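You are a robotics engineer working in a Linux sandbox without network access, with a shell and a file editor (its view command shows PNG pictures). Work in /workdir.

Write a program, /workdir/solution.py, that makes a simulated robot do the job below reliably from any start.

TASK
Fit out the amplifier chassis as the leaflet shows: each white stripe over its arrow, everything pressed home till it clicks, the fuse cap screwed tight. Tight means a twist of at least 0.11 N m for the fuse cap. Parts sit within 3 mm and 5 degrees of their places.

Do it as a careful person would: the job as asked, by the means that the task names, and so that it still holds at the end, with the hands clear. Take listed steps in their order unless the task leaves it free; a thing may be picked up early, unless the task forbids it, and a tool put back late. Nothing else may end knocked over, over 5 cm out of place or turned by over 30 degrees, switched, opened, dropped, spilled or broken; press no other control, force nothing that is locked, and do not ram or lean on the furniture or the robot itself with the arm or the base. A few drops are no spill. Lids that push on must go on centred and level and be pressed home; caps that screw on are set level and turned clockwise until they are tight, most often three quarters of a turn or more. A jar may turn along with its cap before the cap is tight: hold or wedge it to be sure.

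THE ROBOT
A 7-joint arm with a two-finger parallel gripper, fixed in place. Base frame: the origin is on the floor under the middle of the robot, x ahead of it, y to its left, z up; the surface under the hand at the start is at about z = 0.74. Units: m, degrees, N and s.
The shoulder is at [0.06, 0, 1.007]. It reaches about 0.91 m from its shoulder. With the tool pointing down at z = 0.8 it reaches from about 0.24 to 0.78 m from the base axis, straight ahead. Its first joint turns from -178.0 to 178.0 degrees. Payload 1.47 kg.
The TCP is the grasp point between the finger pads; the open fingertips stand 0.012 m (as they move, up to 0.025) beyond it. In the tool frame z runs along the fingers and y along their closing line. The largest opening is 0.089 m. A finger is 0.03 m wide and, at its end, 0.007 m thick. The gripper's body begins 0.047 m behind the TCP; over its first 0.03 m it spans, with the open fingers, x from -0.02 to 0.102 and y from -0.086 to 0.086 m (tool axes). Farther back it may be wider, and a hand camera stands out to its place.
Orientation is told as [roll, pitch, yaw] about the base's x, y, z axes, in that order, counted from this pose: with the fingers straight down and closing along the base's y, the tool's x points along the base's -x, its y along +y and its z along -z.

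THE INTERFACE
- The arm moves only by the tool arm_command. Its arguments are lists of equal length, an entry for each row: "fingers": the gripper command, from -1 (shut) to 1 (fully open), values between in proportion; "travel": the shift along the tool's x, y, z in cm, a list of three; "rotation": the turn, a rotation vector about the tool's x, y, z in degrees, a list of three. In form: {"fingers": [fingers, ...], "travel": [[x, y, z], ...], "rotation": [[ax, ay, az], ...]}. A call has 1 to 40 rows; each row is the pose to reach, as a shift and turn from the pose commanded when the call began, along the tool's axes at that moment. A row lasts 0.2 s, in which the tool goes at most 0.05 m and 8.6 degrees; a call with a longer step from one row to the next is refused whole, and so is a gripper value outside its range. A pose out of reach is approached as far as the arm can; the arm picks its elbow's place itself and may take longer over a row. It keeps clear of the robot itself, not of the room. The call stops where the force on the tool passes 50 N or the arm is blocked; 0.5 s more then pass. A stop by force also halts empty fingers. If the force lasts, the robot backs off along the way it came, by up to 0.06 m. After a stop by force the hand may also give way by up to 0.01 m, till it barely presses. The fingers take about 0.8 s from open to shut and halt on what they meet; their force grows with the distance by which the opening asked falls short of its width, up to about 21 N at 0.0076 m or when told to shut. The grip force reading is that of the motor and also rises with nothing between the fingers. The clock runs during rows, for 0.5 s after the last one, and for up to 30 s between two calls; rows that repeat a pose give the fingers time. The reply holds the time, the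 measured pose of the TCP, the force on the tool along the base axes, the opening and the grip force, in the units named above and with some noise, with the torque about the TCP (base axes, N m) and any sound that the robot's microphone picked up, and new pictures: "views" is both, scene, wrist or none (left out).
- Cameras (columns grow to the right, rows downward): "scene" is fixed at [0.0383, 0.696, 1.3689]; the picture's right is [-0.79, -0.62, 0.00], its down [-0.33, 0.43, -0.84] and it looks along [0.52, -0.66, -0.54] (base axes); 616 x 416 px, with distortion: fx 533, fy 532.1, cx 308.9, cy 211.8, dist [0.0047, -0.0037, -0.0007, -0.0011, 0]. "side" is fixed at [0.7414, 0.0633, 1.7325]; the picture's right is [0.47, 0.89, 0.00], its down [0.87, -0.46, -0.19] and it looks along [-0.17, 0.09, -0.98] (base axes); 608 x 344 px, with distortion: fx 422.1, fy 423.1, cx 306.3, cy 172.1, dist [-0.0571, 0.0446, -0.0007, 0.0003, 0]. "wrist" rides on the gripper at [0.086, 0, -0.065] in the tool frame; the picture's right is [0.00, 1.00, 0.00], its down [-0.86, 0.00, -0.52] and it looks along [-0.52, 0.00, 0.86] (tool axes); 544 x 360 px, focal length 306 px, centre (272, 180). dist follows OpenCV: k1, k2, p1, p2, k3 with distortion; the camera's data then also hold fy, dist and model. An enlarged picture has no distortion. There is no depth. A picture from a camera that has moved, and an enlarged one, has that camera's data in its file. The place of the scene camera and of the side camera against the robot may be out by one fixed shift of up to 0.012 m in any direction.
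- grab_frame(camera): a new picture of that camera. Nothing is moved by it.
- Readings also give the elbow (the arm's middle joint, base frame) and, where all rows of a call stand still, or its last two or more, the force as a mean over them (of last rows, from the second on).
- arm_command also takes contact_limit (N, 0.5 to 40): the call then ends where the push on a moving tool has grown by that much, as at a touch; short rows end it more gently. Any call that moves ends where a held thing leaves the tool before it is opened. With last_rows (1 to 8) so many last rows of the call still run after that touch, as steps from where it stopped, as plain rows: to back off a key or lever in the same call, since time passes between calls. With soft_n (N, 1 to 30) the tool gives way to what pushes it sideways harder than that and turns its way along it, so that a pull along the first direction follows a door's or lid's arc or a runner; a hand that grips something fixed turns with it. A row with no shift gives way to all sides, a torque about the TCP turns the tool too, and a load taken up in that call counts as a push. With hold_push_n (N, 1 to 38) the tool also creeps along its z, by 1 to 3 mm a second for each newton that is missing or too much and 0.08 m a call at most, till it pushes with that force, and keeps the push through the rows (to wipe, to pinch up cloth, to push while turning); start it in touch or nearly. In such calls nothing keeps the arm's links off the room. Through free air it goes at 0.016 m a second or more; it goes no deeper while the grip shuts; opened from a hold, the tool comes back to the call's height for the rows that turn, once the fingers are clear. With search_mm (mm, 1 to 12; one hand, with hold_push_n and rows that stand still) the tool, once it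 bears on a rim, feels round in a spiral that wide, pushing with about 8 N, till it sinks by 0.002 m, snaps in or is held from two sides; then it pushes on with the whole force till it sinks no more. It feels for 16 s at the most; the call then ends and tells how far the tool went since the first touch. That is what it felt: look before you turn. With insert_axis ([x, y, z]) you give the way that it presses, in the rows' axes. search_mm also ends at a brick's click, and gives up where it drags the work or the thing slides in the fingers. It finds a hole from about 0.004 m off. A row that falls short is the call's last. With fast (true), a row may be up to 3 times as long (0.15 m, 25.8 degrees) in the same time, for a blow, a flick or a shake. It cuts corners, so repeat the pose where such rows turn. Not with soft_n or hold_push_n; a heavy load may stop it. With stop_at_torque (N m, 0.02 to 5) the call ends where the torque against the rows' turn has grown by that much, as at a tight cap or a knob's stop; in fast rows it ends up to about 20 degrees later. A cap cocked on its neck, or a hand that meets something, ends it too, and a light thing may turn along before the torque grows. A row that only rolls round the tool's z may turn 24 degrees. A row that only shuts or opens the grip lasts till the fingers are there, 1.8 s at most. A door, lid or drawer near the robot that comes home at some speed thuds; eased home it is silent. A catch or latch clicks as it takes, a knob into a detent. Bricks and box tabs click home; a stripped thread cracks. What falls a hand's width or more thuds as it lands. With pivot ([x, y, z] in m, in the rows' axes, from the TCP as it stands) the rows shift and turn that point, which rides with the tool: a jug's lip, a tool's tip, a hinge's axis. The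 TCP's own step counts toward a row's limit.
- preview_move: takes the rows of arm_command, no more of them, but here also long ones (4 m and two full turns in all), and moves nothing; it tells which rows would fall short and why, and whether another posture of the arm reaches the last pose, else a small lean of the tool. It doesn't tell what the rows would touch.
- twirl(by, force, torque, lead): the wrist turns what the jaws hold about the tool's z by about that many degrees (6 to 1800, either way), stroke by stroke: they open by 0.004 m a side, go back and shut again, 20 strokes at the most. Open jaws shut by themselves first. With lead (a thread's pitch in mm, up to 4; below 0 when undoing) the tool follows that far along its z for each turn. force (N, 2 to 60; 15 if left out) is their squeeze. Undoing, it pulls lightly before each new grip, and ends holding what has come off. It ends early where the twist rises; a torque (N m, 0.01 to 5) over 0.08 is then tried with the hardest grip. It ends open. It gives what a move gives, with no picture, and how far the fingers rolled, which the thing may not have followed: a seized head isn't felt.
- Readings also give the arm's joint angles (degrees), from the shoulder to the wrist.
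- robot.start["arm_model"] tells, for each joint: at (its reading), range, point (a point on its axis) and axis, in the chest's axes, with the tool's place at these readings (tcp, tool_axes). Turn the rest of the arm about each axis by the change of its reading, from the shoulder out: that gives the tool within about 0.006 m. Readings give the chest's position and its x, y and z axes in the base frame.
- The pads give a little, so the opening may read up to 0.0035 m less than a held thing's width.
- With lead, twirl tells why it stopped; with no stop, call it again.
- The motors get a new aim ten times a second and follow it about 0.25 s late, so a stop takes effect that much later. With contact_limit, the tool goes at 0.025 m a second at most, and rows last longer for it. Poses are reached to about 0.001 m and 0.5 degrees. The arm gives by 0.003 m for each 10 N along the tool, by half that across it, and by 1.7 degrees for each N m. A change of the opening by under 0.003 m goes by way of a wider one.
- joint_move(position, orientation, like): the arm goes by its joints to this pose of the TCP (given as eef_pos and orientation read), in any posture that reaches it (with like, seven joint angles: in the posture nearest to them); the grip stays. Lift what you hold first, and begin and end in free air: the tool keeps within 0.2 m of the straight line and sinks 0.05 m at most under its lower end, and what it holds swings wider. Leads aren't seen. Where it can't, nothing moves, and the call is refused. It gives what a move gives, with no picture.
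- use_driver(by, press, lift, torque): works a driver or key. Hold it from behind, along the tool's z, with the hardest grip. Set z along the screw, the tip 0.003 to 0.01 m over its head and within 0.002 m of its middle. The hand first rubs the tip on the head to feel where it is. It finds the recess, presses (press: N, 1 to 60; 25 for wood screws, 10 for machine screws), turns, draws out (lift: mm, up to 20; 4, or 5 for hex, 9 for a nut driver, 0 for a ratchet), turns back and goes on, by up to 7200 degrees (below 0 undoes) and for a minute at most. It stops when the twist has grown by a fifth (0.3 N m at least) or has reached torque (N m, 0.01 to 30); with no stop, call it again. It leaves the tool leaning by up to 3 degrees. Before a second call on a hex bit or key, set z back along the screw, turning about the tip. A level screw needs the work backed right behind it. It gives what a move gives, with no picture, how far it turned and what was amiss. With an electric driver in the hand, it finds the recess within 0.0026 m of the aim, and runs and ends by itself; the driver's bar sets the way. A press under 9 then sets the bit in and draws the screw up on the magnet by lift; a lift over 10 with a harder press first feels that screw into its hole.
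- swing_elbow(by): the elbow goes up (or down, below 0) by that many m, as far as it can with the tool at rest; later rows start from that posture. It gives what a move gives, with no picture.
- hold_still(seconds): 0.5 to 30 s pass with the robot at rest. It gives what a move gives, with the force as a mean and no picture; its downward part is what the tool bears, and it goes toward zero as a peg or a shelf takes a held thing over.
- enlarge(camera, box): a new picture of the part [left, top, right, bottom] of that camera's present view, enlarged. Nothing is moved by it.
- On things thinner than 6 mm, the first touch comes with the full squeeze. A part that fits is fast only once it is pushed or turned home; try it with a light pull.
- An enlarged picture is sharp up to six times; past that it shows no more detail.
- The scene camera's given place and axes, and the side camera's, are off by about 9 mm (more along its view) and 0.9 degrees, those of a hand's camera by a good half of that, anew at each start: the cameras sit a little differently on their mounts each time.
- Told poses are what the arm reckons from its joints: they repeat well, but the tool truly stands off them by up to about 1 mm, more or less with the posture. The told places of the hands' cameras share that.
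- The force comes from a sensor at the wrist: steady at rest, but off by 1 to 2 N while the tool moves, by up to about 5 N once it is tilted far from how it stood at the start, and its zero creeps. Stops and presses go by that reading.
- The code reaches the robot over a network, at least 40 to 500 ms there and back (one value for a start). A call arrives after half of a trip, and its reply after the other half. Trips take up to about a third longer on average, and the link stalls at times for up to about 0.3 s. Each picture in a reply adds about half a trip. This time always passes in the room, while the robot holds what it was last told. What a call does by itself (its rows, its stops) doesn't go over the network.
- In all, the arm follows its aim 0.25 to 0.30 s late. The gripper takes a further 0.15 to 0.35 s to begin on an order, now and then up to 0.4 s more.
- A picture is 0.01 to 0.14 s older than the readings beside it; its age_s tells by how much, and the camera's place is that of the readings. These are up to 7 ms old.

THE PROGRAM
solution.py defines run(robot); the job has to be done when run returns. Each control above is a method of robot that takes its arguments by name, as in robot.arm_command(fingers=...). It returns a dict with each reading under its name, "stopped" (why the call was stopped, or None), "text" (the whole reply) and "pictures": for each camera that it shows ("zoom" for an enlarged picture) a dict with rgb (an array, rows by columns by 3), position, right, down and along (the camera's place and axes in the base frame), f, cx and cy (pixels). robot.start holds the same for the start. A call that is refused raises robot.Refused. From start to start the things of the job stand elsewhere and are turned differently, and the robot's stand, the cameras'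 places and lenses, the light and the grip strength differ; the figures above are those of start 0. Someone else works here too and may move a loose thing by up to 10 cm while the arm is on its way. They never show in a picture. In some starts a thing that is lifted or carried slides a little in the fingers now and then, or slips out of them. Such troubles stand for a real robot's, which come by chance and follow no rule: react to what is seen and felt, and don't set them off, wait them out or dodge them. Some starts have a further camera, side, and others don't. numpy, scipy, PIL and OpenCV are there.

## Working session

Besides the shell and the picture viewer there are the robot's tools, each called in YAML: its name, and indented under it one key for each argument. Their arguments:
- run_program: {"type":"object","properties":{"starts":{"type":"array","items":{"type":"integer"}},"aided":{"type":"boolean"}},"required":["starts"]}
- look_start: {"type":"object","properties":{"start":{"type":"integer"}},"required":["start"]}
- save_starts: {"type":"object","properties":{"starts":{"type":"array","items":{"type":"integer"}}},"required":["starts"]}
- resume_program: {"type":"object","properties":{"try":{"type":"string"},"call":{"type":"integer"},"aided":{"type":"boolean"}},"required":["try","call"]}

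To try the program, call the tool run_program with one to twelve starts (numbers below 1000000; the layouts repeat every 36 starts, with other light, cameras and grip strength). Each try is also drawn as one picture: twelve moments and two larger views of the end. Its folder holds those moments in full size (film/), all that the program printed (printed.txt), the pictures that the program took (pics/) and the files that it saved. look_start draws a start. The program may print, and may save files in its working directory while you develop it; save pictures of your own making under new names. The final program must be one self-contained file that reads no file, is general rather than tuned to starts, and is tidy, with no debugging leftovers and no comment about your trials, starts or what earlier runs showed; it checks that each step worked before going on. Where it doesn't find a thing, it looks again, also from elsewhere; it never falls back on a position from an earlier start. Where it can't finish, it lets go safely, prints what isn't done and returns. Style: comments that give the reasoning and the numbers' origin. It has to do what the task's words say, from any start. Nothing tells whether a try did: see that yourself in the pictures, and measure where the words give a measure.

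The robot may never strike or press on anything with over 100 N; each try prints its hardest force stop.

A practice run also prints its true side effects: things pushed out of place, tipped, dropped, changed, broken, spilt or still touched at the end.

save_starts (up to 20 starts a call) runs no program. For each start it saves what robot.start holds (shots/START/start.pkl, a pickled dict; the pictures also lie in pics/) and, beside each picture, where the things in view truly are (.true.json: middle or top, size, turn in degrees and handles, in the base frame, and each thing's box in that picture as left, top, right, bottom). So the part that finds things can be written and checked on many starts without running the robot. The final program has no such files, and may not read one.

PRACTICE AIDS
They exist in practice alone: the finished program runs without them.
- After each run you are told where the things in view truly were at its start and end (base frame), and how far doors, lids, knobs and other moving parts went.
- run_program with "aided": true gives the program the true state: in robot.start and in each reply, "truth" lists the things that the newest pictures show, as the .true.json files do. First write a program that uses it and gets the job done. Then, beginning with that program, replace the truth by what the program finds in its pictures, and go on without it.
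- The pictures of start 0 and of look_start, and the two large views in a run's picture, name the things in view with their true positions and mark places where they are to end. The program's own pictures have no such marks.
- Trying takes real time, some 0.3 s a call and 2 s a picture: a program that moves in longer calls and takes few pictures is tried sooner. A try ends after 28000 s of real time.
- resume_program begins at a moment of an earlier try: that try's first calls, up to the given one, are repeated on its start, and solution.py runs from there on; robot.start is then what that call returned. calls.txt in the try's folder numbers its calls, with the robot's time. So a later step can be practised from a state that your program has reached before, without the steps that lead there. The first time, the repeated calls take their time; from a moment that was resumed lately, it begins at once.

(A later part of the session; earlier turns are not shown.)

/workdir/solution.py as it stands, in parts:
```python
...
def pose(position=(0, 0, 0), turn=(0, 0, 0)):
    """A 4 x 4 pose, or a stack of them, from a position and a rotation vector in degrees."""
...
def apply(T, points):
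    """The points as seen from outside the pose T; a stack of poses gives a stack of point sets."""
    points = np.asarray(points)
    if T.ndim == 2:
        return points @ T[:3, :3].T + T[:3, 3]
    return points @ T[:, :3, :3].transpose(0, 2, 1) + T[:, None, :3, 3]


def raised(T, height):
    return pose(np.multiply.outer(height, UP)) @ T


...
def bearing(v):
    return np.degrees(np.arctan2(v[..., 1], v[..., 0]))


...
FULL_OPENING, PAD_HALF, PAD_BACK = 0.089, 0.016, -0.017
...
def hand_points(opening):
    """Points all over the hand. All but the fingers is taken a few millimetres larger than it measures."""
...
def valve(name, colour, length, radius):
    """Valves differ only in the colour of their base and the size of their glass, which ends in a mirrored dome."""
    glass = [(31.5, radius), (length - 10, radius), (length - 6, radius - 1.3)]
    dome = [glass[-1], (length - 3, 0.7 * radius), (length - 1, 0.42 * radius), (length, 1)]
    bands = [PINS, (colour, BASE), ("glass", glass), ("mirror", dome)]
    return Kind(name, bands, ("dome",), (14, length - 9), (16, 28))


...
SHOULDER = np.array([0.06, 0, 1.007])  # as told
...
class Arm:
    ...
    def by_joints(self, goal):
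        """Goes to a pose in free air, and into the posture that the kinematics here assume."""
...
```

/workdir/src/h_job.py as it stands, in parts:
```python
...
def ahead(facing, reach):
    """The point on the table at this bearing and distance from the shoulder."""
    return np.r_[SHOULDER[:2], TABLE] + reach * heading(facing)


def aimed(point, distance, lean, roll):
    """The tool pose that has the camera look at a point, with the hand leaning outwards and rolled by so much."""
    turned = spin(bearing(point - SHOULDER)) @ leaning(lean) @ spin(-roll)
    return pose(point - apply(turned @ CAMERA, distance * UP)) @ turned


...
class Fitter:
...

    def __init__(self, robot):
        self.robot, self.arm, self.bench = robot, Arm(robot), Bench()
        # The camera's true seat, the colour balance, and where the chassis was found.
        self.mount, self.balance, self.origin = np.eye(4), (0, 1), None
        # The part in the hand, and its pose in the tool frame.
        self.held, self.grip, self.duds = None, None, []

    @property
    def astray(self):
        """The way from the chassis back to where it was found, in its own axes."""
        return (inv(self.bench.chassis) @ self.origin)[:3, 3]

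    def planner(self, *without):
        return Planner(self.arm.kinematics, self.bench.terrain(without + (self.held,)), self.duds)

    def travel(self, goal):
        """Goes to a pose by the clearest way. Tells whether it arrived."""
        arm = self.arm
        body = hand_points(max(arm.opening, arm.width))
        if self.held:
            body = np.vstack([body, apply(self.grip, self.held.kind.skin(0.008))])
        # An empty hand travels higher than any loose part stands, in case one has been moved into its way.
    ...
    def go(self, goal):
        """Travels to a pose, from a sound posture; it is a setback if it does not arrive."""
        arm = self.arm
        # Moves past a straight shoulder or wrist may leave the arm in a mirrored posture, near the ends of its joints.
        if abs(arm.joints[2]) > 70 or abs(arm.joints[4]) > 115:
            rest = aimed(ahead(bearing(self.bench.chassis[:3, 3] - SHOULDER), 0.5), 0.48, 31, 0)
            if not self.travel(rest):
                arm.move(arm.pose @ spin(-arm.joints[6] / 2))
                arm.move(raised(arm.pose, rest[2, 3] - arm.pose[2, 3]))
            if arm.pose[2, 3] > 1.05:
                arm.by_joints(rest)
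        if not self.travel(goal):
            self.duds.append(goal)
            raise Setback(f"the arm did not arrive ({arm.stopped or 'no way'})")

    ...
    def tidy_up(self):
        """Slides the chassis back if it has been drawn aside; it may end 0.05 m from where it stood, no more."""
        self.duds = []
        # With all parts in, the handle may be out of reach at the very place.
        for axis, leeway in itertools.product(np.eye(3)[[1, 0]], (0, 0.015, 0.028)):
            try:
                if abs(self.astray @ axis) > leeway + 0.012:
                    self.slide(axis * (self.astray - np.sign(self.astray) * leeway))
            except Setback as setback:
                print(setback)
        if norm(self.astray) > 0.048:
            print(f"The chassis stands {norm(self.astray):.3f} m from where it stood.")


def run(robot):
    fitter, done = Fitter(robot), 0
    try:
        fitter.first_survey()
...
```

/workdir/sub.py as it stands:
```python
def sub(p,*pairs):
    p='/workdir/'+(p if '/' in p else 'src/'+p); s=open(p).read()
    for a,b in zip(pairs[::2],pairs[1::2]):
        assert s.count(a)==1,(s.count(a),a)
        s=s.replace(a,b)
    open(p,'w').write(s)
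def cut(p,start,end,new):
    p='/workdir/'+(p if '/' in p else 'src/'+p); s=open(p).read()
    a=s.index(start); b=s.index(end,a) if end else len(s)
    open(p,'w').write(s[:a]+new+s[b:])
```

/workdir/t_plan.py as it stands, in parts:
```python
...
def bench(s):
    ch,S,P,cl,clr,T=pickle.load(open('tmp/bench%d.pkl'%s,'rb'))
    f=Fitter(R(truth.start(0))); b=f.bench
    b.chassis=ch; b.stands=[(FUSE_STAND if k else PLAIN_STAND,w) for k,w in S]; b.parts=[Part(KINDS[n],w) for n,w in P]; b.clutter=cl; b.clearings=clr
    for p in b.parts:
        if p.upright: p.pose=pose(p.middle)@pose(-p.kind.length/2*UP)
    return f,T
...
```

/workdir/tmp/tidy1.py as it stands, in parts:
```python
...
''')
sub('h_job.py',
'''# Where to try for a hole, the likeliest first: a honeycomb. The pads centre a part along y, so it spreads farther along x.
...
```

run_program:
  starts: [1212,1213,1214,1215,1216,1217,1218,1219,1220,1221,1222,1223]
  aided: false

```text
start 1212: the program ran to its end; ended at 1166 s after 422 calls; force stops 0; side effects: none; picture: runs/038_start1212/film.png
truly, at the start (base frame, m): amplifier chassis middle [0.676, -0.205, 0.798], turned -87.0 degrees; fuse middle [0.463, 0.022, 0.759], turned 109.0 degrees; short valve middle [0.433, -0.458, 0.776], turned -81.0 degrees; short valve middle [0.777, 0.058, 0.776], turned 59.0 degrees; tall valve middle [0.519, -0.165, 0.756], turned -118.0 degrees; tall valve middle [0.587, -0.471, 0.756], turned -86.0 degrees; rectifier valve middle [0.466, -0.229, 0.756], turned 119.0 degrees; capacitor can middle [0.526, -0.293, 0.757], turned -4.0 degrees; valve shield middle [0.47, -0.306, 0.779], turned -2.0 degrees; fuse cap middle [0.427, -0.362, 0.752], turned -60.0 degrees; valve stand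 middle [0.607, -0.425, 0.749], turned -90.0 degrees
truly, at the end (base frame, m): amplifier chassis middle [0.676, -0.205, 0.798], turned -87.0 degrees; short valve middle [0.639, -0.082, 0.835], turned -87.0 degrees; short valve middle [0.642, -0.147, 0.835], turned -88.0 degrees; tall valve middle [0.645, -0.207, 0.846], turned -88.0 degrees; tall valve middle [0.648, -0.267, 0.846], turned -87.0 degrees; rectifier valve middle [0.65, -0.326, 0.841], turned -88.0 degrees; capacitor can middle [0.722, -0.145, 0.842], turned -87.0 degrees; valve shield middle [0.639, -0.082, 0.837], turned 31.0 degrees; fuse cap middle [0.719, -0.078, 0.823], turned 53.0 degrees; valve stand middle [0.607, -0.423, 0.749], turned -91.0 degrees; leaflet middle [0.936, -0.226, 0.873], turned -90.0 degrees

start 1213: the program ran to its end; ended at 1235 s after 508 calls; force stops 0; side effects: none; picture: runs/038_start1213/film.png
truly, at the start (base frame, m): amplifier chassis middle [0.647, 0.301, 0.798], turned 142.0 degrees; fuse middle [0.372, 0.345, 0.759], turned 135.0 degrees; short valve middle [0.511, 0.175, 0.776], turned 49.0 degrees; short valve middle [0.469, 0.146, 0.776], turned 130.0 degrees; tall valve middle [0.364, 0.449, 0.756], turned -68.0 degrees; tall valve middle [0.849, 0.085, 0.755], turned -60.0 degrees; rectifier valve middle [0.406, 0.282, 0.756], turned -37.0 degrees; capacitor can middle [0.903, 0.204, 0.757], turned -158.0 degrees; valve shield middle [0.61, 0.111, 0.779], turned 57.0 degrees; fuse cap middle [0.587, 0.615, 0.752], turned -12.0 degrees; valve stand middle [0.443, 0.416, 0.749], turned -45.0 degrees; blue power lead middle [0.258, 0.514, 0.742]; blue power plug middle [0.355, 0.575, 0.746], turned -45.0 degrees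; blue power plug middle [0.319, 0.611, 0.746], turned -45.0 degrees; red patch lead middle [0.167, 0.579, 0.743]; red patch plug middle [0.274, 0.65, 0.747], turned -45.0 degrees
truly, at the end (base frame, m): amplifier chassis middle [0.638, 0.296, 0.798], turned 142.0 degrees; short valve middle [0.705, 0.283, 0.835], turned 143.0 degrees; short valve middle [0.756, 0.243, 0.835], turned 142.0 degrees; tall valve middle [0.657, 0.32, 0.846], turned 142.0 degrees; tall valve middle [0.61, 0.357, 0.846], turned 142.0 degrees; rectifier valve middle [0.563, 0.394, 0.841], turned 143.0 degrees; capacitor can middle [0.654, 0.221, 0.842], turned 142.0 degrees; valve shield middle [0.756, 0.243, 0.837], turned 35.0 degrees; fuse cap middle [0.707, 0.18, 0.823], turned -105.0 degrees; valve stand middle [0.443, 0.416, 0.749], turned -45.0 degrees; leaflet middle [0.84, 0.471, 0.873], turned -46.0 degrees; blue power plug middle [0.355, 0.575, 0.746], turned -45.0 degrees; blue power lead middle [0.258, 0.514, 0.742]
the fuse cap has moved

start 1214: the program ran to its end; ended at 1273 s after 452 calls; force stops 0; side effects: none; picture: runs/038_start1214/film.png
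truly, at the start (base frame, m): amplifier chassis middle [0.643, -0.032, 0.798], turned -93.0 degrees; fuse middle [0.457, 0.181, 0.759], turned 90.0 degrees; short valve middle [0.725, -0.265, 0.776], turned -168.0 degrees; short valve middle [0.786, 0.223, 0.776], turned 130.0 degrees; tall valve middle [0.378, 0.172, 0.756], turned -169.0 degrees; tall valve middle [0.601, -0.218, 0.78], turned 73.0 degrees; rectifier valve middle [0.471, 0.072, 0.756], turned 121.0 degrees; capacitor can middle [0.44, -0.178, 0.757], turned 113.0 degrees; valve shield middle [0.5, -0.013, 0.779], turned 171.0 degrees; fuse cap middle [0.417, -0.051, 0.752], turned 79.0 degrees; valve stand middle [0.557, -0.275, 0.749], turned -90.0 degrees
truly, at the end (base frame, m): amplifier chassis middle [0.643, -0.031, 0.798], turned -93.0 degrees; short valve middle [0.615, 0.03, 0.835], turned -93.0 degrees; short valve middle [0.618, 0.095, 0.835], turned -94.0 degrees; tall valve middle [0.612, -0.03, 0.846], turned -93.0 degrees; tall valve middle [0.609, -0.09, 0.846], turned -93.0 degrees; rectifier valve middle [0.606, -0.15, 0.841], turned -93.0 degrees; capacitor can middle [0.695, 0.024, 0.842], turned -92.0 degrees; valve shield middle [0.618, 0.095, 0.837], turned -162.0 degrees; fuse cap middle [0.698, 0.091, 0.823], turned -21.0 degrees; valve stand middle [0.557, -0.275, 0.749], turned -90.0 degrees; leaflet middle [0.884, -0.043, 0.873], turned -97.0 degrees; valve stand middle [0.557, 0.181, 0.749], turned -90.0 degrees
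the tall valve is not where it was thought to be

start 1215: the program ran to its end; ended at 1150 s after 421 calls; force stops 0; side effects: none; picture: runs/038_start1215/film.png
truly, at the start (base frame, m): amplifier chassis middle [0.642, 0.234, 0.798], turned -94.0 degrees; fuse middle [0.512, 0.494, 0.759], turned 98.0 degrees; short valve middle [0.72, 0.022, 0.776], turned -11.0 degrees; short valve middle [0.532, 0.413, 0.755], turned 5.0 degrees; tall valve middle [0.414, 0.413, 0.756], turned -105.0 degrees; tall valve middle [0.725, -0.038, 0.756], turned -101.0 degrees; rectifier valve middle [0.486, 0.341, 0.756], turned 77.0 degrees; capacitor can middle [0.468, 0.123, 0.757], turned 121.0 degrees; valve shield middle [0.378, 0.126, 0.779], turned -41.0 degrees; fuse cap middle [0.387, -0.004, 0.752], turned -161.0 degrees
truly, at the end (base frame, m): amplifier chassis middle [0.642, 0.234, 0.798], turned -94.0 degrees; short valve middle [0.62, 0.361, 0.835], turned -94.0 degrees; short valve middle [0.615, 0.296, 0.835], turned -95.0 degrees; tall valve middle [0.611, 0.237, 0.846], turned -93.0 degrees; tall valve middle [0.607, 0.177, 0.846], turned -94.0 degrees; rectifier valve middle [0.603, 0.117, 0.841], turned -94.0 degrees; capacitor can middle [0.695, 0.289, 0.842], turned -93.0 degrees; valve shield middle [0.62, 0.361, 0.837], turned -15.0 degrees; fuse cap middle [0.7, 0.356, 0.823], turned 92.0 degrees; valve stand middle [0.557, 0.025, 0.749], turned -90.0 degrees; leaflet middle [0.883, 0.218, 0.873], turned -92.0 degrees

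start 1216: the program ran to its end; ended at 1285 s after 480 calls; force stops 0; side effects: none; picture: runs/038_start1216/film.png
truly, at the start (base frame, m): amplifier chassis middle [0.366, 0.415, 0.798], turned -83.0 degrees; fuse middle [0.219, 0.357, 0.759], turned 180.0 degrees; short valve middle [0.582, 0.411, 0.776], turned -84.0 degrees; short valve middle [0.141, 0.573, 0.776], turned 141.0 degrees; tall valve middle [0.351, 0.626, 0.756], turned -6.0 degrees; tall valve middle [0.623, 0.511, 0.756], turned 13.0 degrees; rectifier valve middle [0.11, 0.349, 0.756], turned 42.0 degrees; capacitor can middle [0.586, 0.578, 0.757], turned 118.0 degrees; valve shield middle [0.595, 0.344, 0.779], turned -43.0 degrees; fuse cap middle [0.127, 0.498, 0.752], turned -158.0 degrees
truly, at the end (base frame, m): amplifier chassis middle [0.366, 0.415, 0.798], turned -83.0 degrees; short valve middle [0.319, 0.535, 0.835], turned -83.0 degrees; short valve middle [0.328, 0.47, 0.835], turned -83.0 degrees; tall valve middle [0.335, 0.411, 0.846], turned -83.0 degrees; tall valve middle [0.343, 0.351, 0.846], turned -82.0 degrees; rectifier valve middle [0.351, 0.292, 0.841], turned -82.0 degrees; capacitor can middle [0.407, 0.479, 0.842], turned -83.0 degrees; valve shield middle [0.319, 0.535, 0.837], turned -6.0 degrees; fuse cap middle [0.398, 0.545, 0.823], turned -135.0 degrees; valve stand middle [0.219, 0.458, 0.749], turned 0.0 degrees; valve stand middle [0.675, 0.457, 0.749], turned 0.0 degrees; blue power lead middle [0.019, 0.395, 0.742]
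the tall valve was not between the fingers

start 1217: the program ran to its end; ended at 1130 s after 447 calls; force stops 0; side effects: none; picture: runs/038_start1217/film.png
truly, at the start (base frame, m): amplifier chassis middle [0.321, -0.535, 0.798], turned -136.0 degrees; fuse middle [0.343, -0.234, 0.759], turned 61.0 degrees; short valve middle [0.036, -0.644, 0.776], turned -136.0 degrees; short valve middle [0.506, -0.536, 0.776], turned 46.0 degrees; tall valve middle [0.343, -0.293, 0.755], turned -118.0 degrees; tall valve middle [0.122, -0.514, 0.756], turned 175.0 degrees; rectifier valve middle [0.258, -0.371, 0.756], turned 98.0 degrees; capacitor can middle [0.341, -0.695, 0.757], turned 159.0 degrees; valve shield middle [-0.004, -0.553, 0.779], turned 136.0 degrees; fuse cap middle [0.251, -0.263, 0.752], turned -117.0 degrees; valve stand middle [0.431, -0.283, 0.749], turned -119.0 degrees; blue power plug middle [0.61, -0.25, 0.746], turned -135.0 degrees; blue power lead middle [0.549, -0.152, 0.742]
truly, at the end (base frame, m): amplifier chassis middle [0.318, -0.534, 0.798], turned -135.0 degrees; short valve middle [0.385, -0.423, 0.835], turned -135.0 degrees; short valve middle [0.339, -0.469, 0.835], turned -135.0 degrees; tall valve middle [0.254, -0.554, 0.846], turned -134.0 degrees; tall valve middle [0.296, -0.512, 0.846], turned -135.0 degrees; rectifier valve middle [0.212, -0.597, 0.841], turned -135.0 degrees; capacitor can middle [0.394, -0.527, 0.842], turned -135.0 degrees; valve shield middle [0.385, -0.423, 0.837], turned 121.0 degrees; fuse cap middle [0.441, -0.48, 0.823], turned -125.0 degrees; valve stand middle [0.431, -0.283, 0.749], turned -119.0 degrees; leaflet middle [0.574, -0.697, 0.873], turned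 -142.0 degrees; blue power plug middle [0.61, -0.25, 0.746], turned -135.0 degrees

start 1218: the program ran to its end; ended at 1116 s after 384 calls; force stops 0; side effects: none; picture: runs/038_start1218/film.png
truly, at the start (base frame, m): amplifier chassis middle [0.505, -0.33, 0.798], turned -89.0 degrees; fuse middle [0.357, -0.119, 0.759], turned 90.0 degrees; short valve middle [0.636, -0.544, 0.776], turned -35.0 degrees; short valve middle [0.379, -0.435, 0.776], turned -163.0 degrees; tall valve middle [0.428, -0.017, 0.756], turned 159.0 degrees; tall valve middle [0.351, -0.466, 0.756], turned 8.0 degrees; rectifier valve middle [0.393, -0.235, 0.756], turned -53.0 degrees; capacitor can middle [0.476, -0.621, 0.757], turned -82.0 degrees; valve shield middle [0.306, -0.401, 0.779], turned 31.0 degrees; fuse cap middle [0.297, -0.327, 0.752], turned -28.0 degrees; valve stand middle [0.457, -0.119, 0.749], turned -90.0 degrees; valve stand middle [0.423, -0.552, 0.749], turned -89.0 degrees; leaflet middle [0.736, -0.258, 0.873], turned -84.0 degrees
truly, at the end (base frame, m): amplifier chassis middle [0.505, -0.33, 0.798], turned -89.0 degrees; short valve middle [0.473, -0.27, 0.835], turned -89.0 degrees; short valve middle [0.472, -0.205, 0.835], turned -90.0 degrees; tall valve middle [0.475, -0.39, 0.846], turned -89.0 degrees; tall valve middle [0.474, -0.33, 0.846], turned -90.0 degrees; rectifier valve middle [0.476, -0.45, 0.841], turned -89.0 degrees; capacitor can middle [0.553, -0.271, 0.842], turned -89.0 degrees; valve shield middle [0.472, -0.205, 0.837], turned 62.0 degrees; fuse cap middle [0.552, -0.204, 0.823], turned 13.0 degrees; valve stand middle [0.423, -0.552, 0.749], turned -89.0 degrees; leaflet middle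 [0.736, -0.258, 0.873], turned -84.0 degrees; valve stand middle [0.457, -0.119, 0.749], turned -90.0 degrees

start 1219: the program ran to its end; ended at 1344 s after 494 calls; force stops 0; side effects: none; picture: runs/038_start1219/film.png
truly, at the start (base frame, m): amplifier chassis middle [0.677, 0.327, 0.798], turned -45.0 degrees; fuse middle [0.369, 0.391, 0.759], turned 137.0 degrees; short valve middle [0.65, 0.137, 0.776], turned -3.0 degrees; short valve middle [0.476, 0.409, 0.776], turned 134.0 degrees; tall valve middle [0.524, 0.244, 0.756], turned -34.0 degrees; tall valve middle [0.8, 0.391, 0.756], turned 56.0 degrees; rectifier valve middle [0.436, 0.29, 0.756], turned 148.0 degrees; capacitor can middle [0.594, 0.184, 0.757], turned 33.0 degrees; valve shield middle [0.59, 0.068, 0.779], turned -106.0 degrees; fuse cap middle [0.304, 0.356, 0.752], turned -56.0 degrees
truly, at the end (base frame, m): amplifier chassis middle [0.675, 0.323, 0.798], turned -40.0 degrees; short valve middle [0.61, 0.338, 0.835], turned -40.0 degrees; short valve middle [0.56, 0.38, 0.835], turned -40.0 degrees; tall valve middle [0.701, 0.261, 0.846], turned -40.0 degrees; tall valve middle [0.655, 0.3, 0.846], turned -41.0 degrees; rectifier valve middle [0.747, 0.222, 0.841], turned -40.0 degrees; capacitor can middle [0.663, 0.398, 0.842], turned -40.0 degrees; valve shield middle [0.56, 0.38, 0.837], turned 124.0 degrees; fuse cap middle [0.611, 0.441, 0.823], turned 0.0 degrees; valve stand middle [0.438, 0.464, 0.749], turned -42.0 degrees; leaflet middle [0.841, 0.579, 0.873], turned -40.0 degrees; blue power plug middle [0.391, 0.61, 0.746], turned -45.0 degrees; blue power lead middle [0.293, 0.549, 0.742]

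start 1220: the program ran to its end; ended at 1151 s after 439 calls; force stops 0; side effects: none; picture: runs/038_start1220/film.png
truly, at the start (base frame, m): amplifier chassis middle [0.607, 0.267, 0.798], turned 149.0 degrees; fuse middle [0.337, 0.31, 0.759], turned 135.0 degrees; short valve middle [0.668, 0.011, 0.78], turned -33.0 degrees; short valve middle [0.353, 0.209, 0.776], turned 119.0 degrees; tall valve middle [0.294, 0.481, 0.756], turned 153.0 degrees; tall valve middle [0.541, 0.077, 0.756], turned -40.0 degrees; rectifier valve middle [0.363, 0.45, 0.756], turned 49.0 degrees; capacitor can middle [0.552, 0.013, 0.757], turned -12.0 degrees; valve shield middle [0.488, 0.056, 0.779], turned -20.0 degrees; fuse cap middle [0.463, 0.153, 0.752], turned 66.0 degrees; valve stand middle [0.407, 0.38, 0.749], turned -45.0 degrees; blue power lead middle [0.222, 0.478, 0.742]; blue power plug middle [0.32, 0.539, 0.746], turned -45.0 degrees
truly, at the end (base frame, m): amplifier chassis middle [0.606, 0.267, 0.798], turned 149.0 degrees; short valve middle [0.729, 0.228, 0.835], turned 149.0 degrees; short valve middle [0.674, 0.262, 0.835], turned 148.0 degrees; tall valve middle [0.571, 0.324, 0.846], turned 149.0 degrees; tall valve middle [0.623, 0.293, 0.846], turned 149.0 degrees; rectifier valve middle [0.52, 0.356, 0.841], turned 149.0 degrees; capacitor can middle [0.63, 0.195, 0.842], turned 149.0 degrees; valve shield middle [0.729, 0.228, 0.837], turned 128.0 degrees; fuse cap middle [0.687, 0.16, 0.823], turned 165.0 degrees; valve stand middle [0.407, 0.38, 0.749], turned -45.0 degrees; blue power plug middle [0.32, 0.539, 0.746], turned -46.0 degrees; leaflet middle [0.748, 0.513, 0.873], turned -40.0 degrees; blue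 power lead middle [0.222, 0.478, 0.742]; blue power plug middle [0.283, 0.576, 0.746], turned -45.0 degrees; red patch plug middle [0.238, 0.614, 0.747], turned -45.0 degrees; valve stand middle [0.738, 0.068, 0.749], turned -51.0 degrees
the fuse cap has moved

start 1221: the program ran to its end; ended at 1145 s after 456 calls; force stops 0; side effects: none; picture: runs/038_start1221/film.png
truly, at the start (base frame, m): amplifier chassis middle [0.555, 0.263, 0.798], turned -49.0 degrees; fuse middle [0.278, 0.293, 0.759], turned 142.0 degrees; short valve middle [0.458, 0.079, 0.776], turned 130.0 degrees; short valve middle [0.465, 0.484, 0.776], turned -133.0 degrees; tall valve middle [0.294, 0.175, 0.756], turned -127.0 degrees; tall valve middle [0.806, 0.205, 0.756], turned 140.0 degrees; rectifier valve middle [0.33, 0.515, 0.756], turned 124.0 degrees; capacitor can middle [0.524, -0.076, 0.757], turned -13.0 degrees; valve shield middle [0.41, 0.151, 0.779], turned -135.0 degrees; fuse cap middle [0.51, 0.111, 0.752], turned -57.0 degrees; valve stand middle [0.34, 0.372, 0.749], turned -38.0 degrees; blue power plug middle [0.249, 0.539, 0.746], turned -45.0 degrees; blue power lead middle [0.151, 0.478, 0.742]; blue power plug middle [0.213, 0.576, 0.746], turned -45.0 degrees; red patch plug middle [0.168, 0.614, 0.747], turned -45.0 degrees; red patch lead middle [0.061, 0.544, 0.743]
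truly, at the end (base frame, m): amplifier chassis middle [0.555, 0.263, 0.798], turned -49.0 degrees; short valve middle [0.492, 0.288, 0.835], turned -48.0 degrees; short valve middle [0.449, 0.336, 0.835], turned -49.0 degrees; tall valve middle [0.532, 0.243, 0.846], turned -49.0 degrees; tall valve middle [0.572, 0.197, 0.846], turned -50.0 degrees; rectifier valve middle [0.611, 0.152, 0.841], turned -49.0 degrees; capacitor can middle [0.554, 0.339, 0.842], turned -48.0 degrees; valve shield middle [0.449, 0.336, 0.837], turned 86.0 degrees; fuse cap middle [0.509, 0.389, 0.823], turned -126.0 degrees; valve stand middle [0.671, 0.062, 0.749], turned -40.0 degrees; leaflet middle [0.709, 0.465, 0.873], turned -36.0 degrees; valve stand middle [0.341, 0.372, 0.749], turned -38.0 degrees
the rectifier has moved

start 1222: the program ran to its end; ended at 1047 s after 400 calls; force stops 0; side effects: none; picture: runs/038_start1222/film.png
truly, at the start (base frame, m): amplifier chassis middle [0.505, 0.227, 0.798], turned -47.0 degrees; short valve middle [0.339, 0.148, 0.776], turned 127.0 degrees; short valve middle [0.306, 0.231, 0.776], turned -18.0 degrees; tall valve middle [0.428, 0.508, 0.756], turned 49.0 degrees; tall valve middle [0.704, 0.237, 0.756], turned 30.0 degrees; rectifier valve middle [0.531, 0.415, 0.756], turned 16.0 degrees; capacitor can middle [0.699, -0.045, 0.757], turned -132.0 degrees; valve shield middle [0.4, 0.083, 0.779], turned 98.0 degrees; fuse cap middle [0.487, 0.022, 0.752], turned 74.0 degrees; valve stand middle [0.317, 0.379, 0.749], turned -41.0 degrees
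truly, at the end (base frame, m): amplifier chassis middle [0.505, 0.227, 0.798], turned -47.0 degrees; short valve middle [0.442, 0.25, 0.835], turned -47.0 degrees; short valve middle [0.397, 0.298, 0.835], turned -47.0 degrees; tall valve middle [0.483, 0.206, 0.846], turned -48.0 degrees; tall valve middle [0.523, 0.162, 0.846], turned -48.0 degrees; rectifier valve middle [0.564, 0.118, 0.841], turned -47.0 degrees; capacitor can middle [0.502, 0.303, 0.842], turned -47.0 degrees; valve shield middle [0.397, 0.298, 0.837], turned -39.0 degrees; fuse cap middle [0.456, 0.352, 0.823], turned 147.0 degrees; valve stand middle [0.642, 0.034, 0.749], turned -46.0 degrees; leaflet middle [0.7, 0.497, 0.873], turned -50.0 degrees; valve stand middle [0.317, 0.379, 0.749], turned -41.0 degrees

start 1223: the program ran to its end; ended at 1102 s after 454 calls; force stops 0; side effects: none; picture: runs/038_start1223/film.png
truly, at the start (base frame, m): amplifier chassis middle [0.527, -0.178, 0.798], turned -85.0 degrees; fuse middle [0.407, 0.031, 0.759], turned 90.0 degrees; short valve middle [0.368, -0.173, 0.776], turned -63.0 degrees; short valve middle [0.385, -0.045, 0.776], turned -111.0 degrees; tall valve middle [0.706, -0.035, 0.755], turned -106.0 degrees; tall valve middle [0.315, -0.402, 0.756], turned -21.0 degrees; rectifier valve middle [0.491, 0.128, 0.756], turned -54.0 degrees; capacitor can middle [0.688, -0.422, 0.757], turned -143.0 degrees; valve shield middle [0.358, -0.246, 0.779], turned 18.0 degrees; fuse cap middle [0.677, -0.151, 0.752], turned -45.0 degrees; blue power lead middle [0.445, 0.231, 0.742]; red patch lead middle [0.427, 0.342, 0.743]; blue power plug middle [0.558, 0.205, 0.746], turned -90.0 degrees; valve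 stand middle [0.507, 0.031, 0.749], turned -90.0 degrees; blue power plug middle [0.558, 0.257, 0.746], turned -90.0 degrees; red patch plug middle [0.553, 0.316, 0.747], turned -90.0 degrees
truly, at the end (base frame, m): amplifier chassis middle [0.527, -0.179, 0.798], turned -85.0 degrees; short valve middle [0.486, -0.056, 0.835], turned -85.0 degrees; short valve middle [0.491, -0.121, 0.835], turned -85.0 degrees; tall valve middle [0.501, -0.241, 0.846], turned -86.0 degrees; tall valve middle [0.496, -0.181, 0.846], turned -85.0 degrees; rectifier valve middle [0.506, -0.301, 0.841], turned -85.0 degrees; capacitor can middle [0.571, -0.117, 0.842], turned -85.0 degrees; valve shield middle [0.486, -0.056, 0.837], turned 52.0 degrees; fuse cap middle [0.566, -0.05, 0.823], turned 32.0 degrees; valve stand middle [0.507, -0.425, 0.749], turned -90.0 degrees; leaflet middle [0.859, -0.196, 0.873], turned -84.0 degrees; valve stand middle [0.507, 0.031, 0.749], turned -90.0 degrees
the fuse cap has moved
```

```bash
cd /workdir && cat src/*.py | cmp - solution.py && cmp solution.py runs/038_start1223/solution.py && echo same; for d in runs/038_*; do echo -n "${d##*start}:$(grep -c twirl $d/calls.txt) "; done; echo; grep -h twirl runs/038_start1219/calls.txt | tail -2; python - <<'E'
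import cv2,glob,numpy as np
ims=[]
for d in sorted(glob.glob('/workdir/runs/038_*')):
    f=sorted(glob.glob(d+'/film/11_*.png'))[0]; im=cv2.resize(cv2.imread(f),(420,284),interpolation=cv2.INTER_AREA); im=(255*(im/255)**.75).astype(np.uint8)
    cv2.putText(im,d[-4:],(5,18),0,.6,(0,255,255),2); ims.append(im)
cv2.imwrite('/workdir/tmp/m.png',np.vstack([np.hstack(ims[i:i+3]) for i in range(0,12,3)]))
E
```

```text
same
1212:8 1213:8 1214:8 1215:8 1216:8 1217:8 1218:8 1219:8 1220:8 1221:8 1222:8 1223:8 
126 339.9 s twirl
128 360.2 s twirl
```

View /workdir/tmp/m.png

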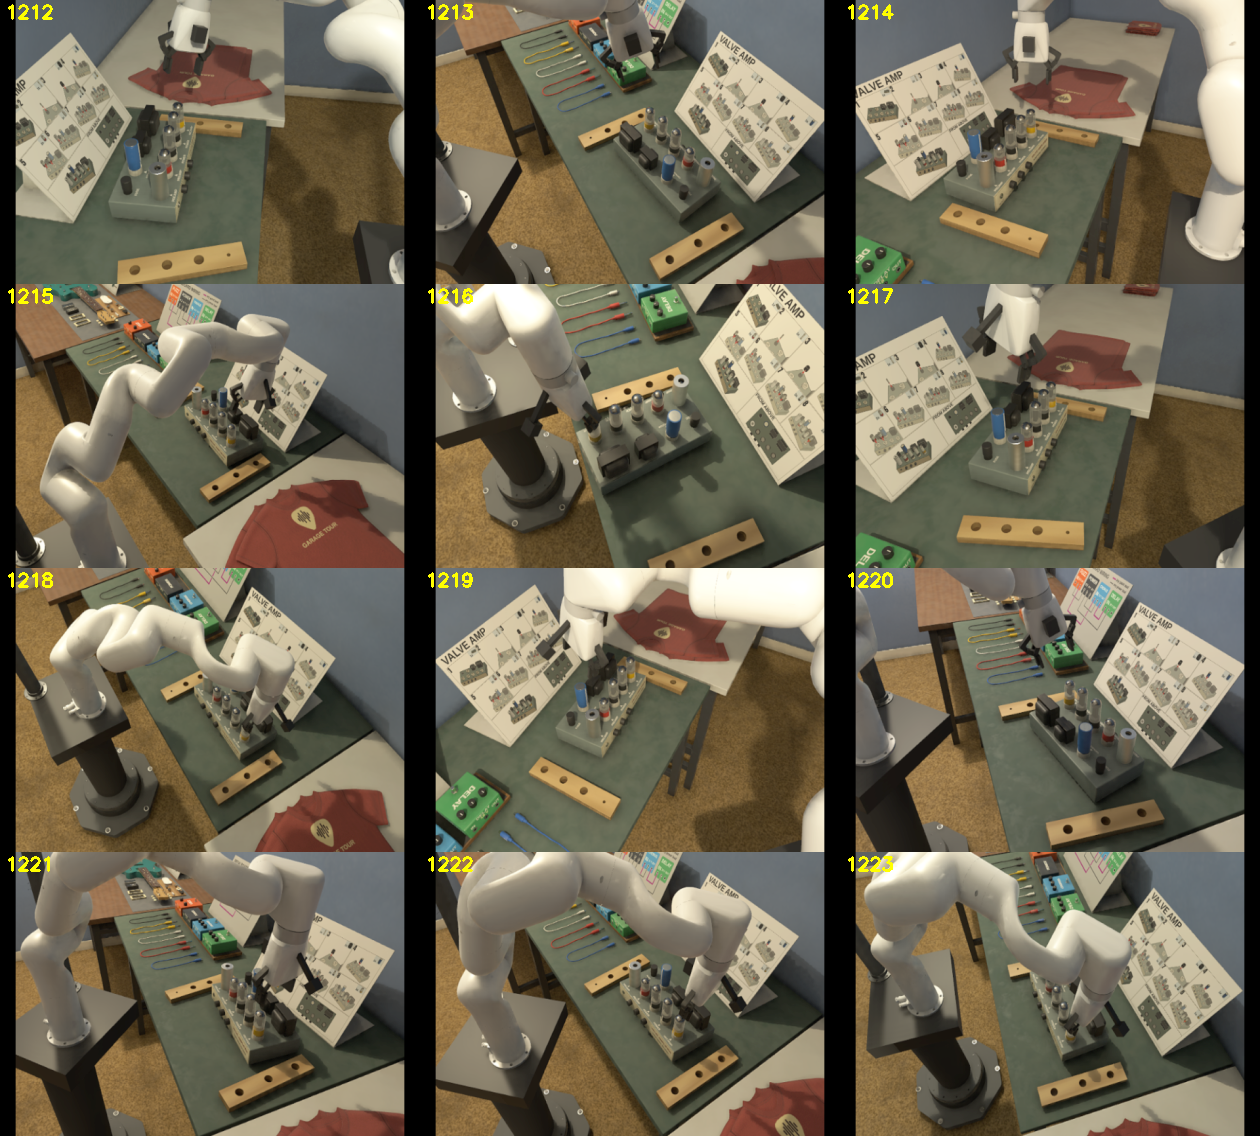

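```bash
cd /workdir && python - <<'E'
from sub import *
sub('h_job.py','''    def planner(self, *without):
''','''    @property
    def rest(self):
        """A pose in easy reach, with the fingertips about 0.2 m higher than the tallest fitted valve."""
        return aimed(ahead(bearing(self.bench.chassis[:3, 3] - SHOULDER), 0.5), 0.48, 31, 0)

    def planner(self, *without):
''','''            rest = aimed(ahead(bearing(self.bench.chassis[:3, 3] - SHOULDER), 0.5), 0.48, 31, 0)
            if not self.travel(rest):
''','''            if not self.travel(self.rest):
''','raised(arm.pose, rest[2, 3] - arm.pose[2, 3])','raised(arm.pose, self.rest[2, 3] - arm.pose[2, 3])',
'arm.by_joints(rest)','arm.by_joints(self.rest)',
'''        """Slides the chassis back if it has been drawn aside; it may end 0.05 m from where it stood, no more."""
''','''        """Slides the chassis back if it was drawn aside (it may end 0.05 m from its place) and takes the hand clear."""
''',
'''m from where it stood.")
''','''m from where it stood.")
        try:
            self.go(self.rest)
        except Setback as setback:
            print(setback)
''')
E
awk 'length>120{print FILENAME":"FNR":"length}' src/*.py; ./mk.sh && python -c "
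from solution import *
T=aimed(ahead(0,0.5),0.48,31,0); print(T[:3,3], apply(T,hand_points(FULL_OPENING))[:,2].min())" && tail -32 solution.py
```

```text
[ 5.20083097e-01 -1.97773400e-17  1.11999074e+00] 1.1018927098444473
                self.let_go()
        raise Setback(f"the {kind.name} could not be fitted")

    def tidy_up(self):
        """Slides the chassis back if it was drawn aside (it may end 0.05 m from its place) and takes the hand clear."""
        self.duds = []
        # With all parts in, the handle may be out of reach at the very place.
        for axis, leeway in itertools.product(np.eye(3)[[1, 0]], (0, 0.015, 0.028)):
            try:
                if abs(self.astray @ axis) > leeway + 0.012:
                    self.slide(axis * (self.astray - np.sign(self.astray) * leeway))
            except Setback as setback:
                print(setback)
        if norm(self.astray) > 0.048:
            print(f"The chassis stands {norm(self.astray):.3f} m from where it stood.")
        try:
            self.go(self.rest)
        except Setback as setback:
            print(setback)


def run(robot):
    fitter, done = Fitter(robot), 0
    try:
        fitter.first_survey()
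        for step in STEPS:
            fitter.do(step)
            done += 1
    except Setback as setback:
        print(f"{setback}. Not fitted:", ", ".join(step[0].name for step in STEPS[done:]))
    if fitter.origin is not None:
        fitter.tidy_up()
```

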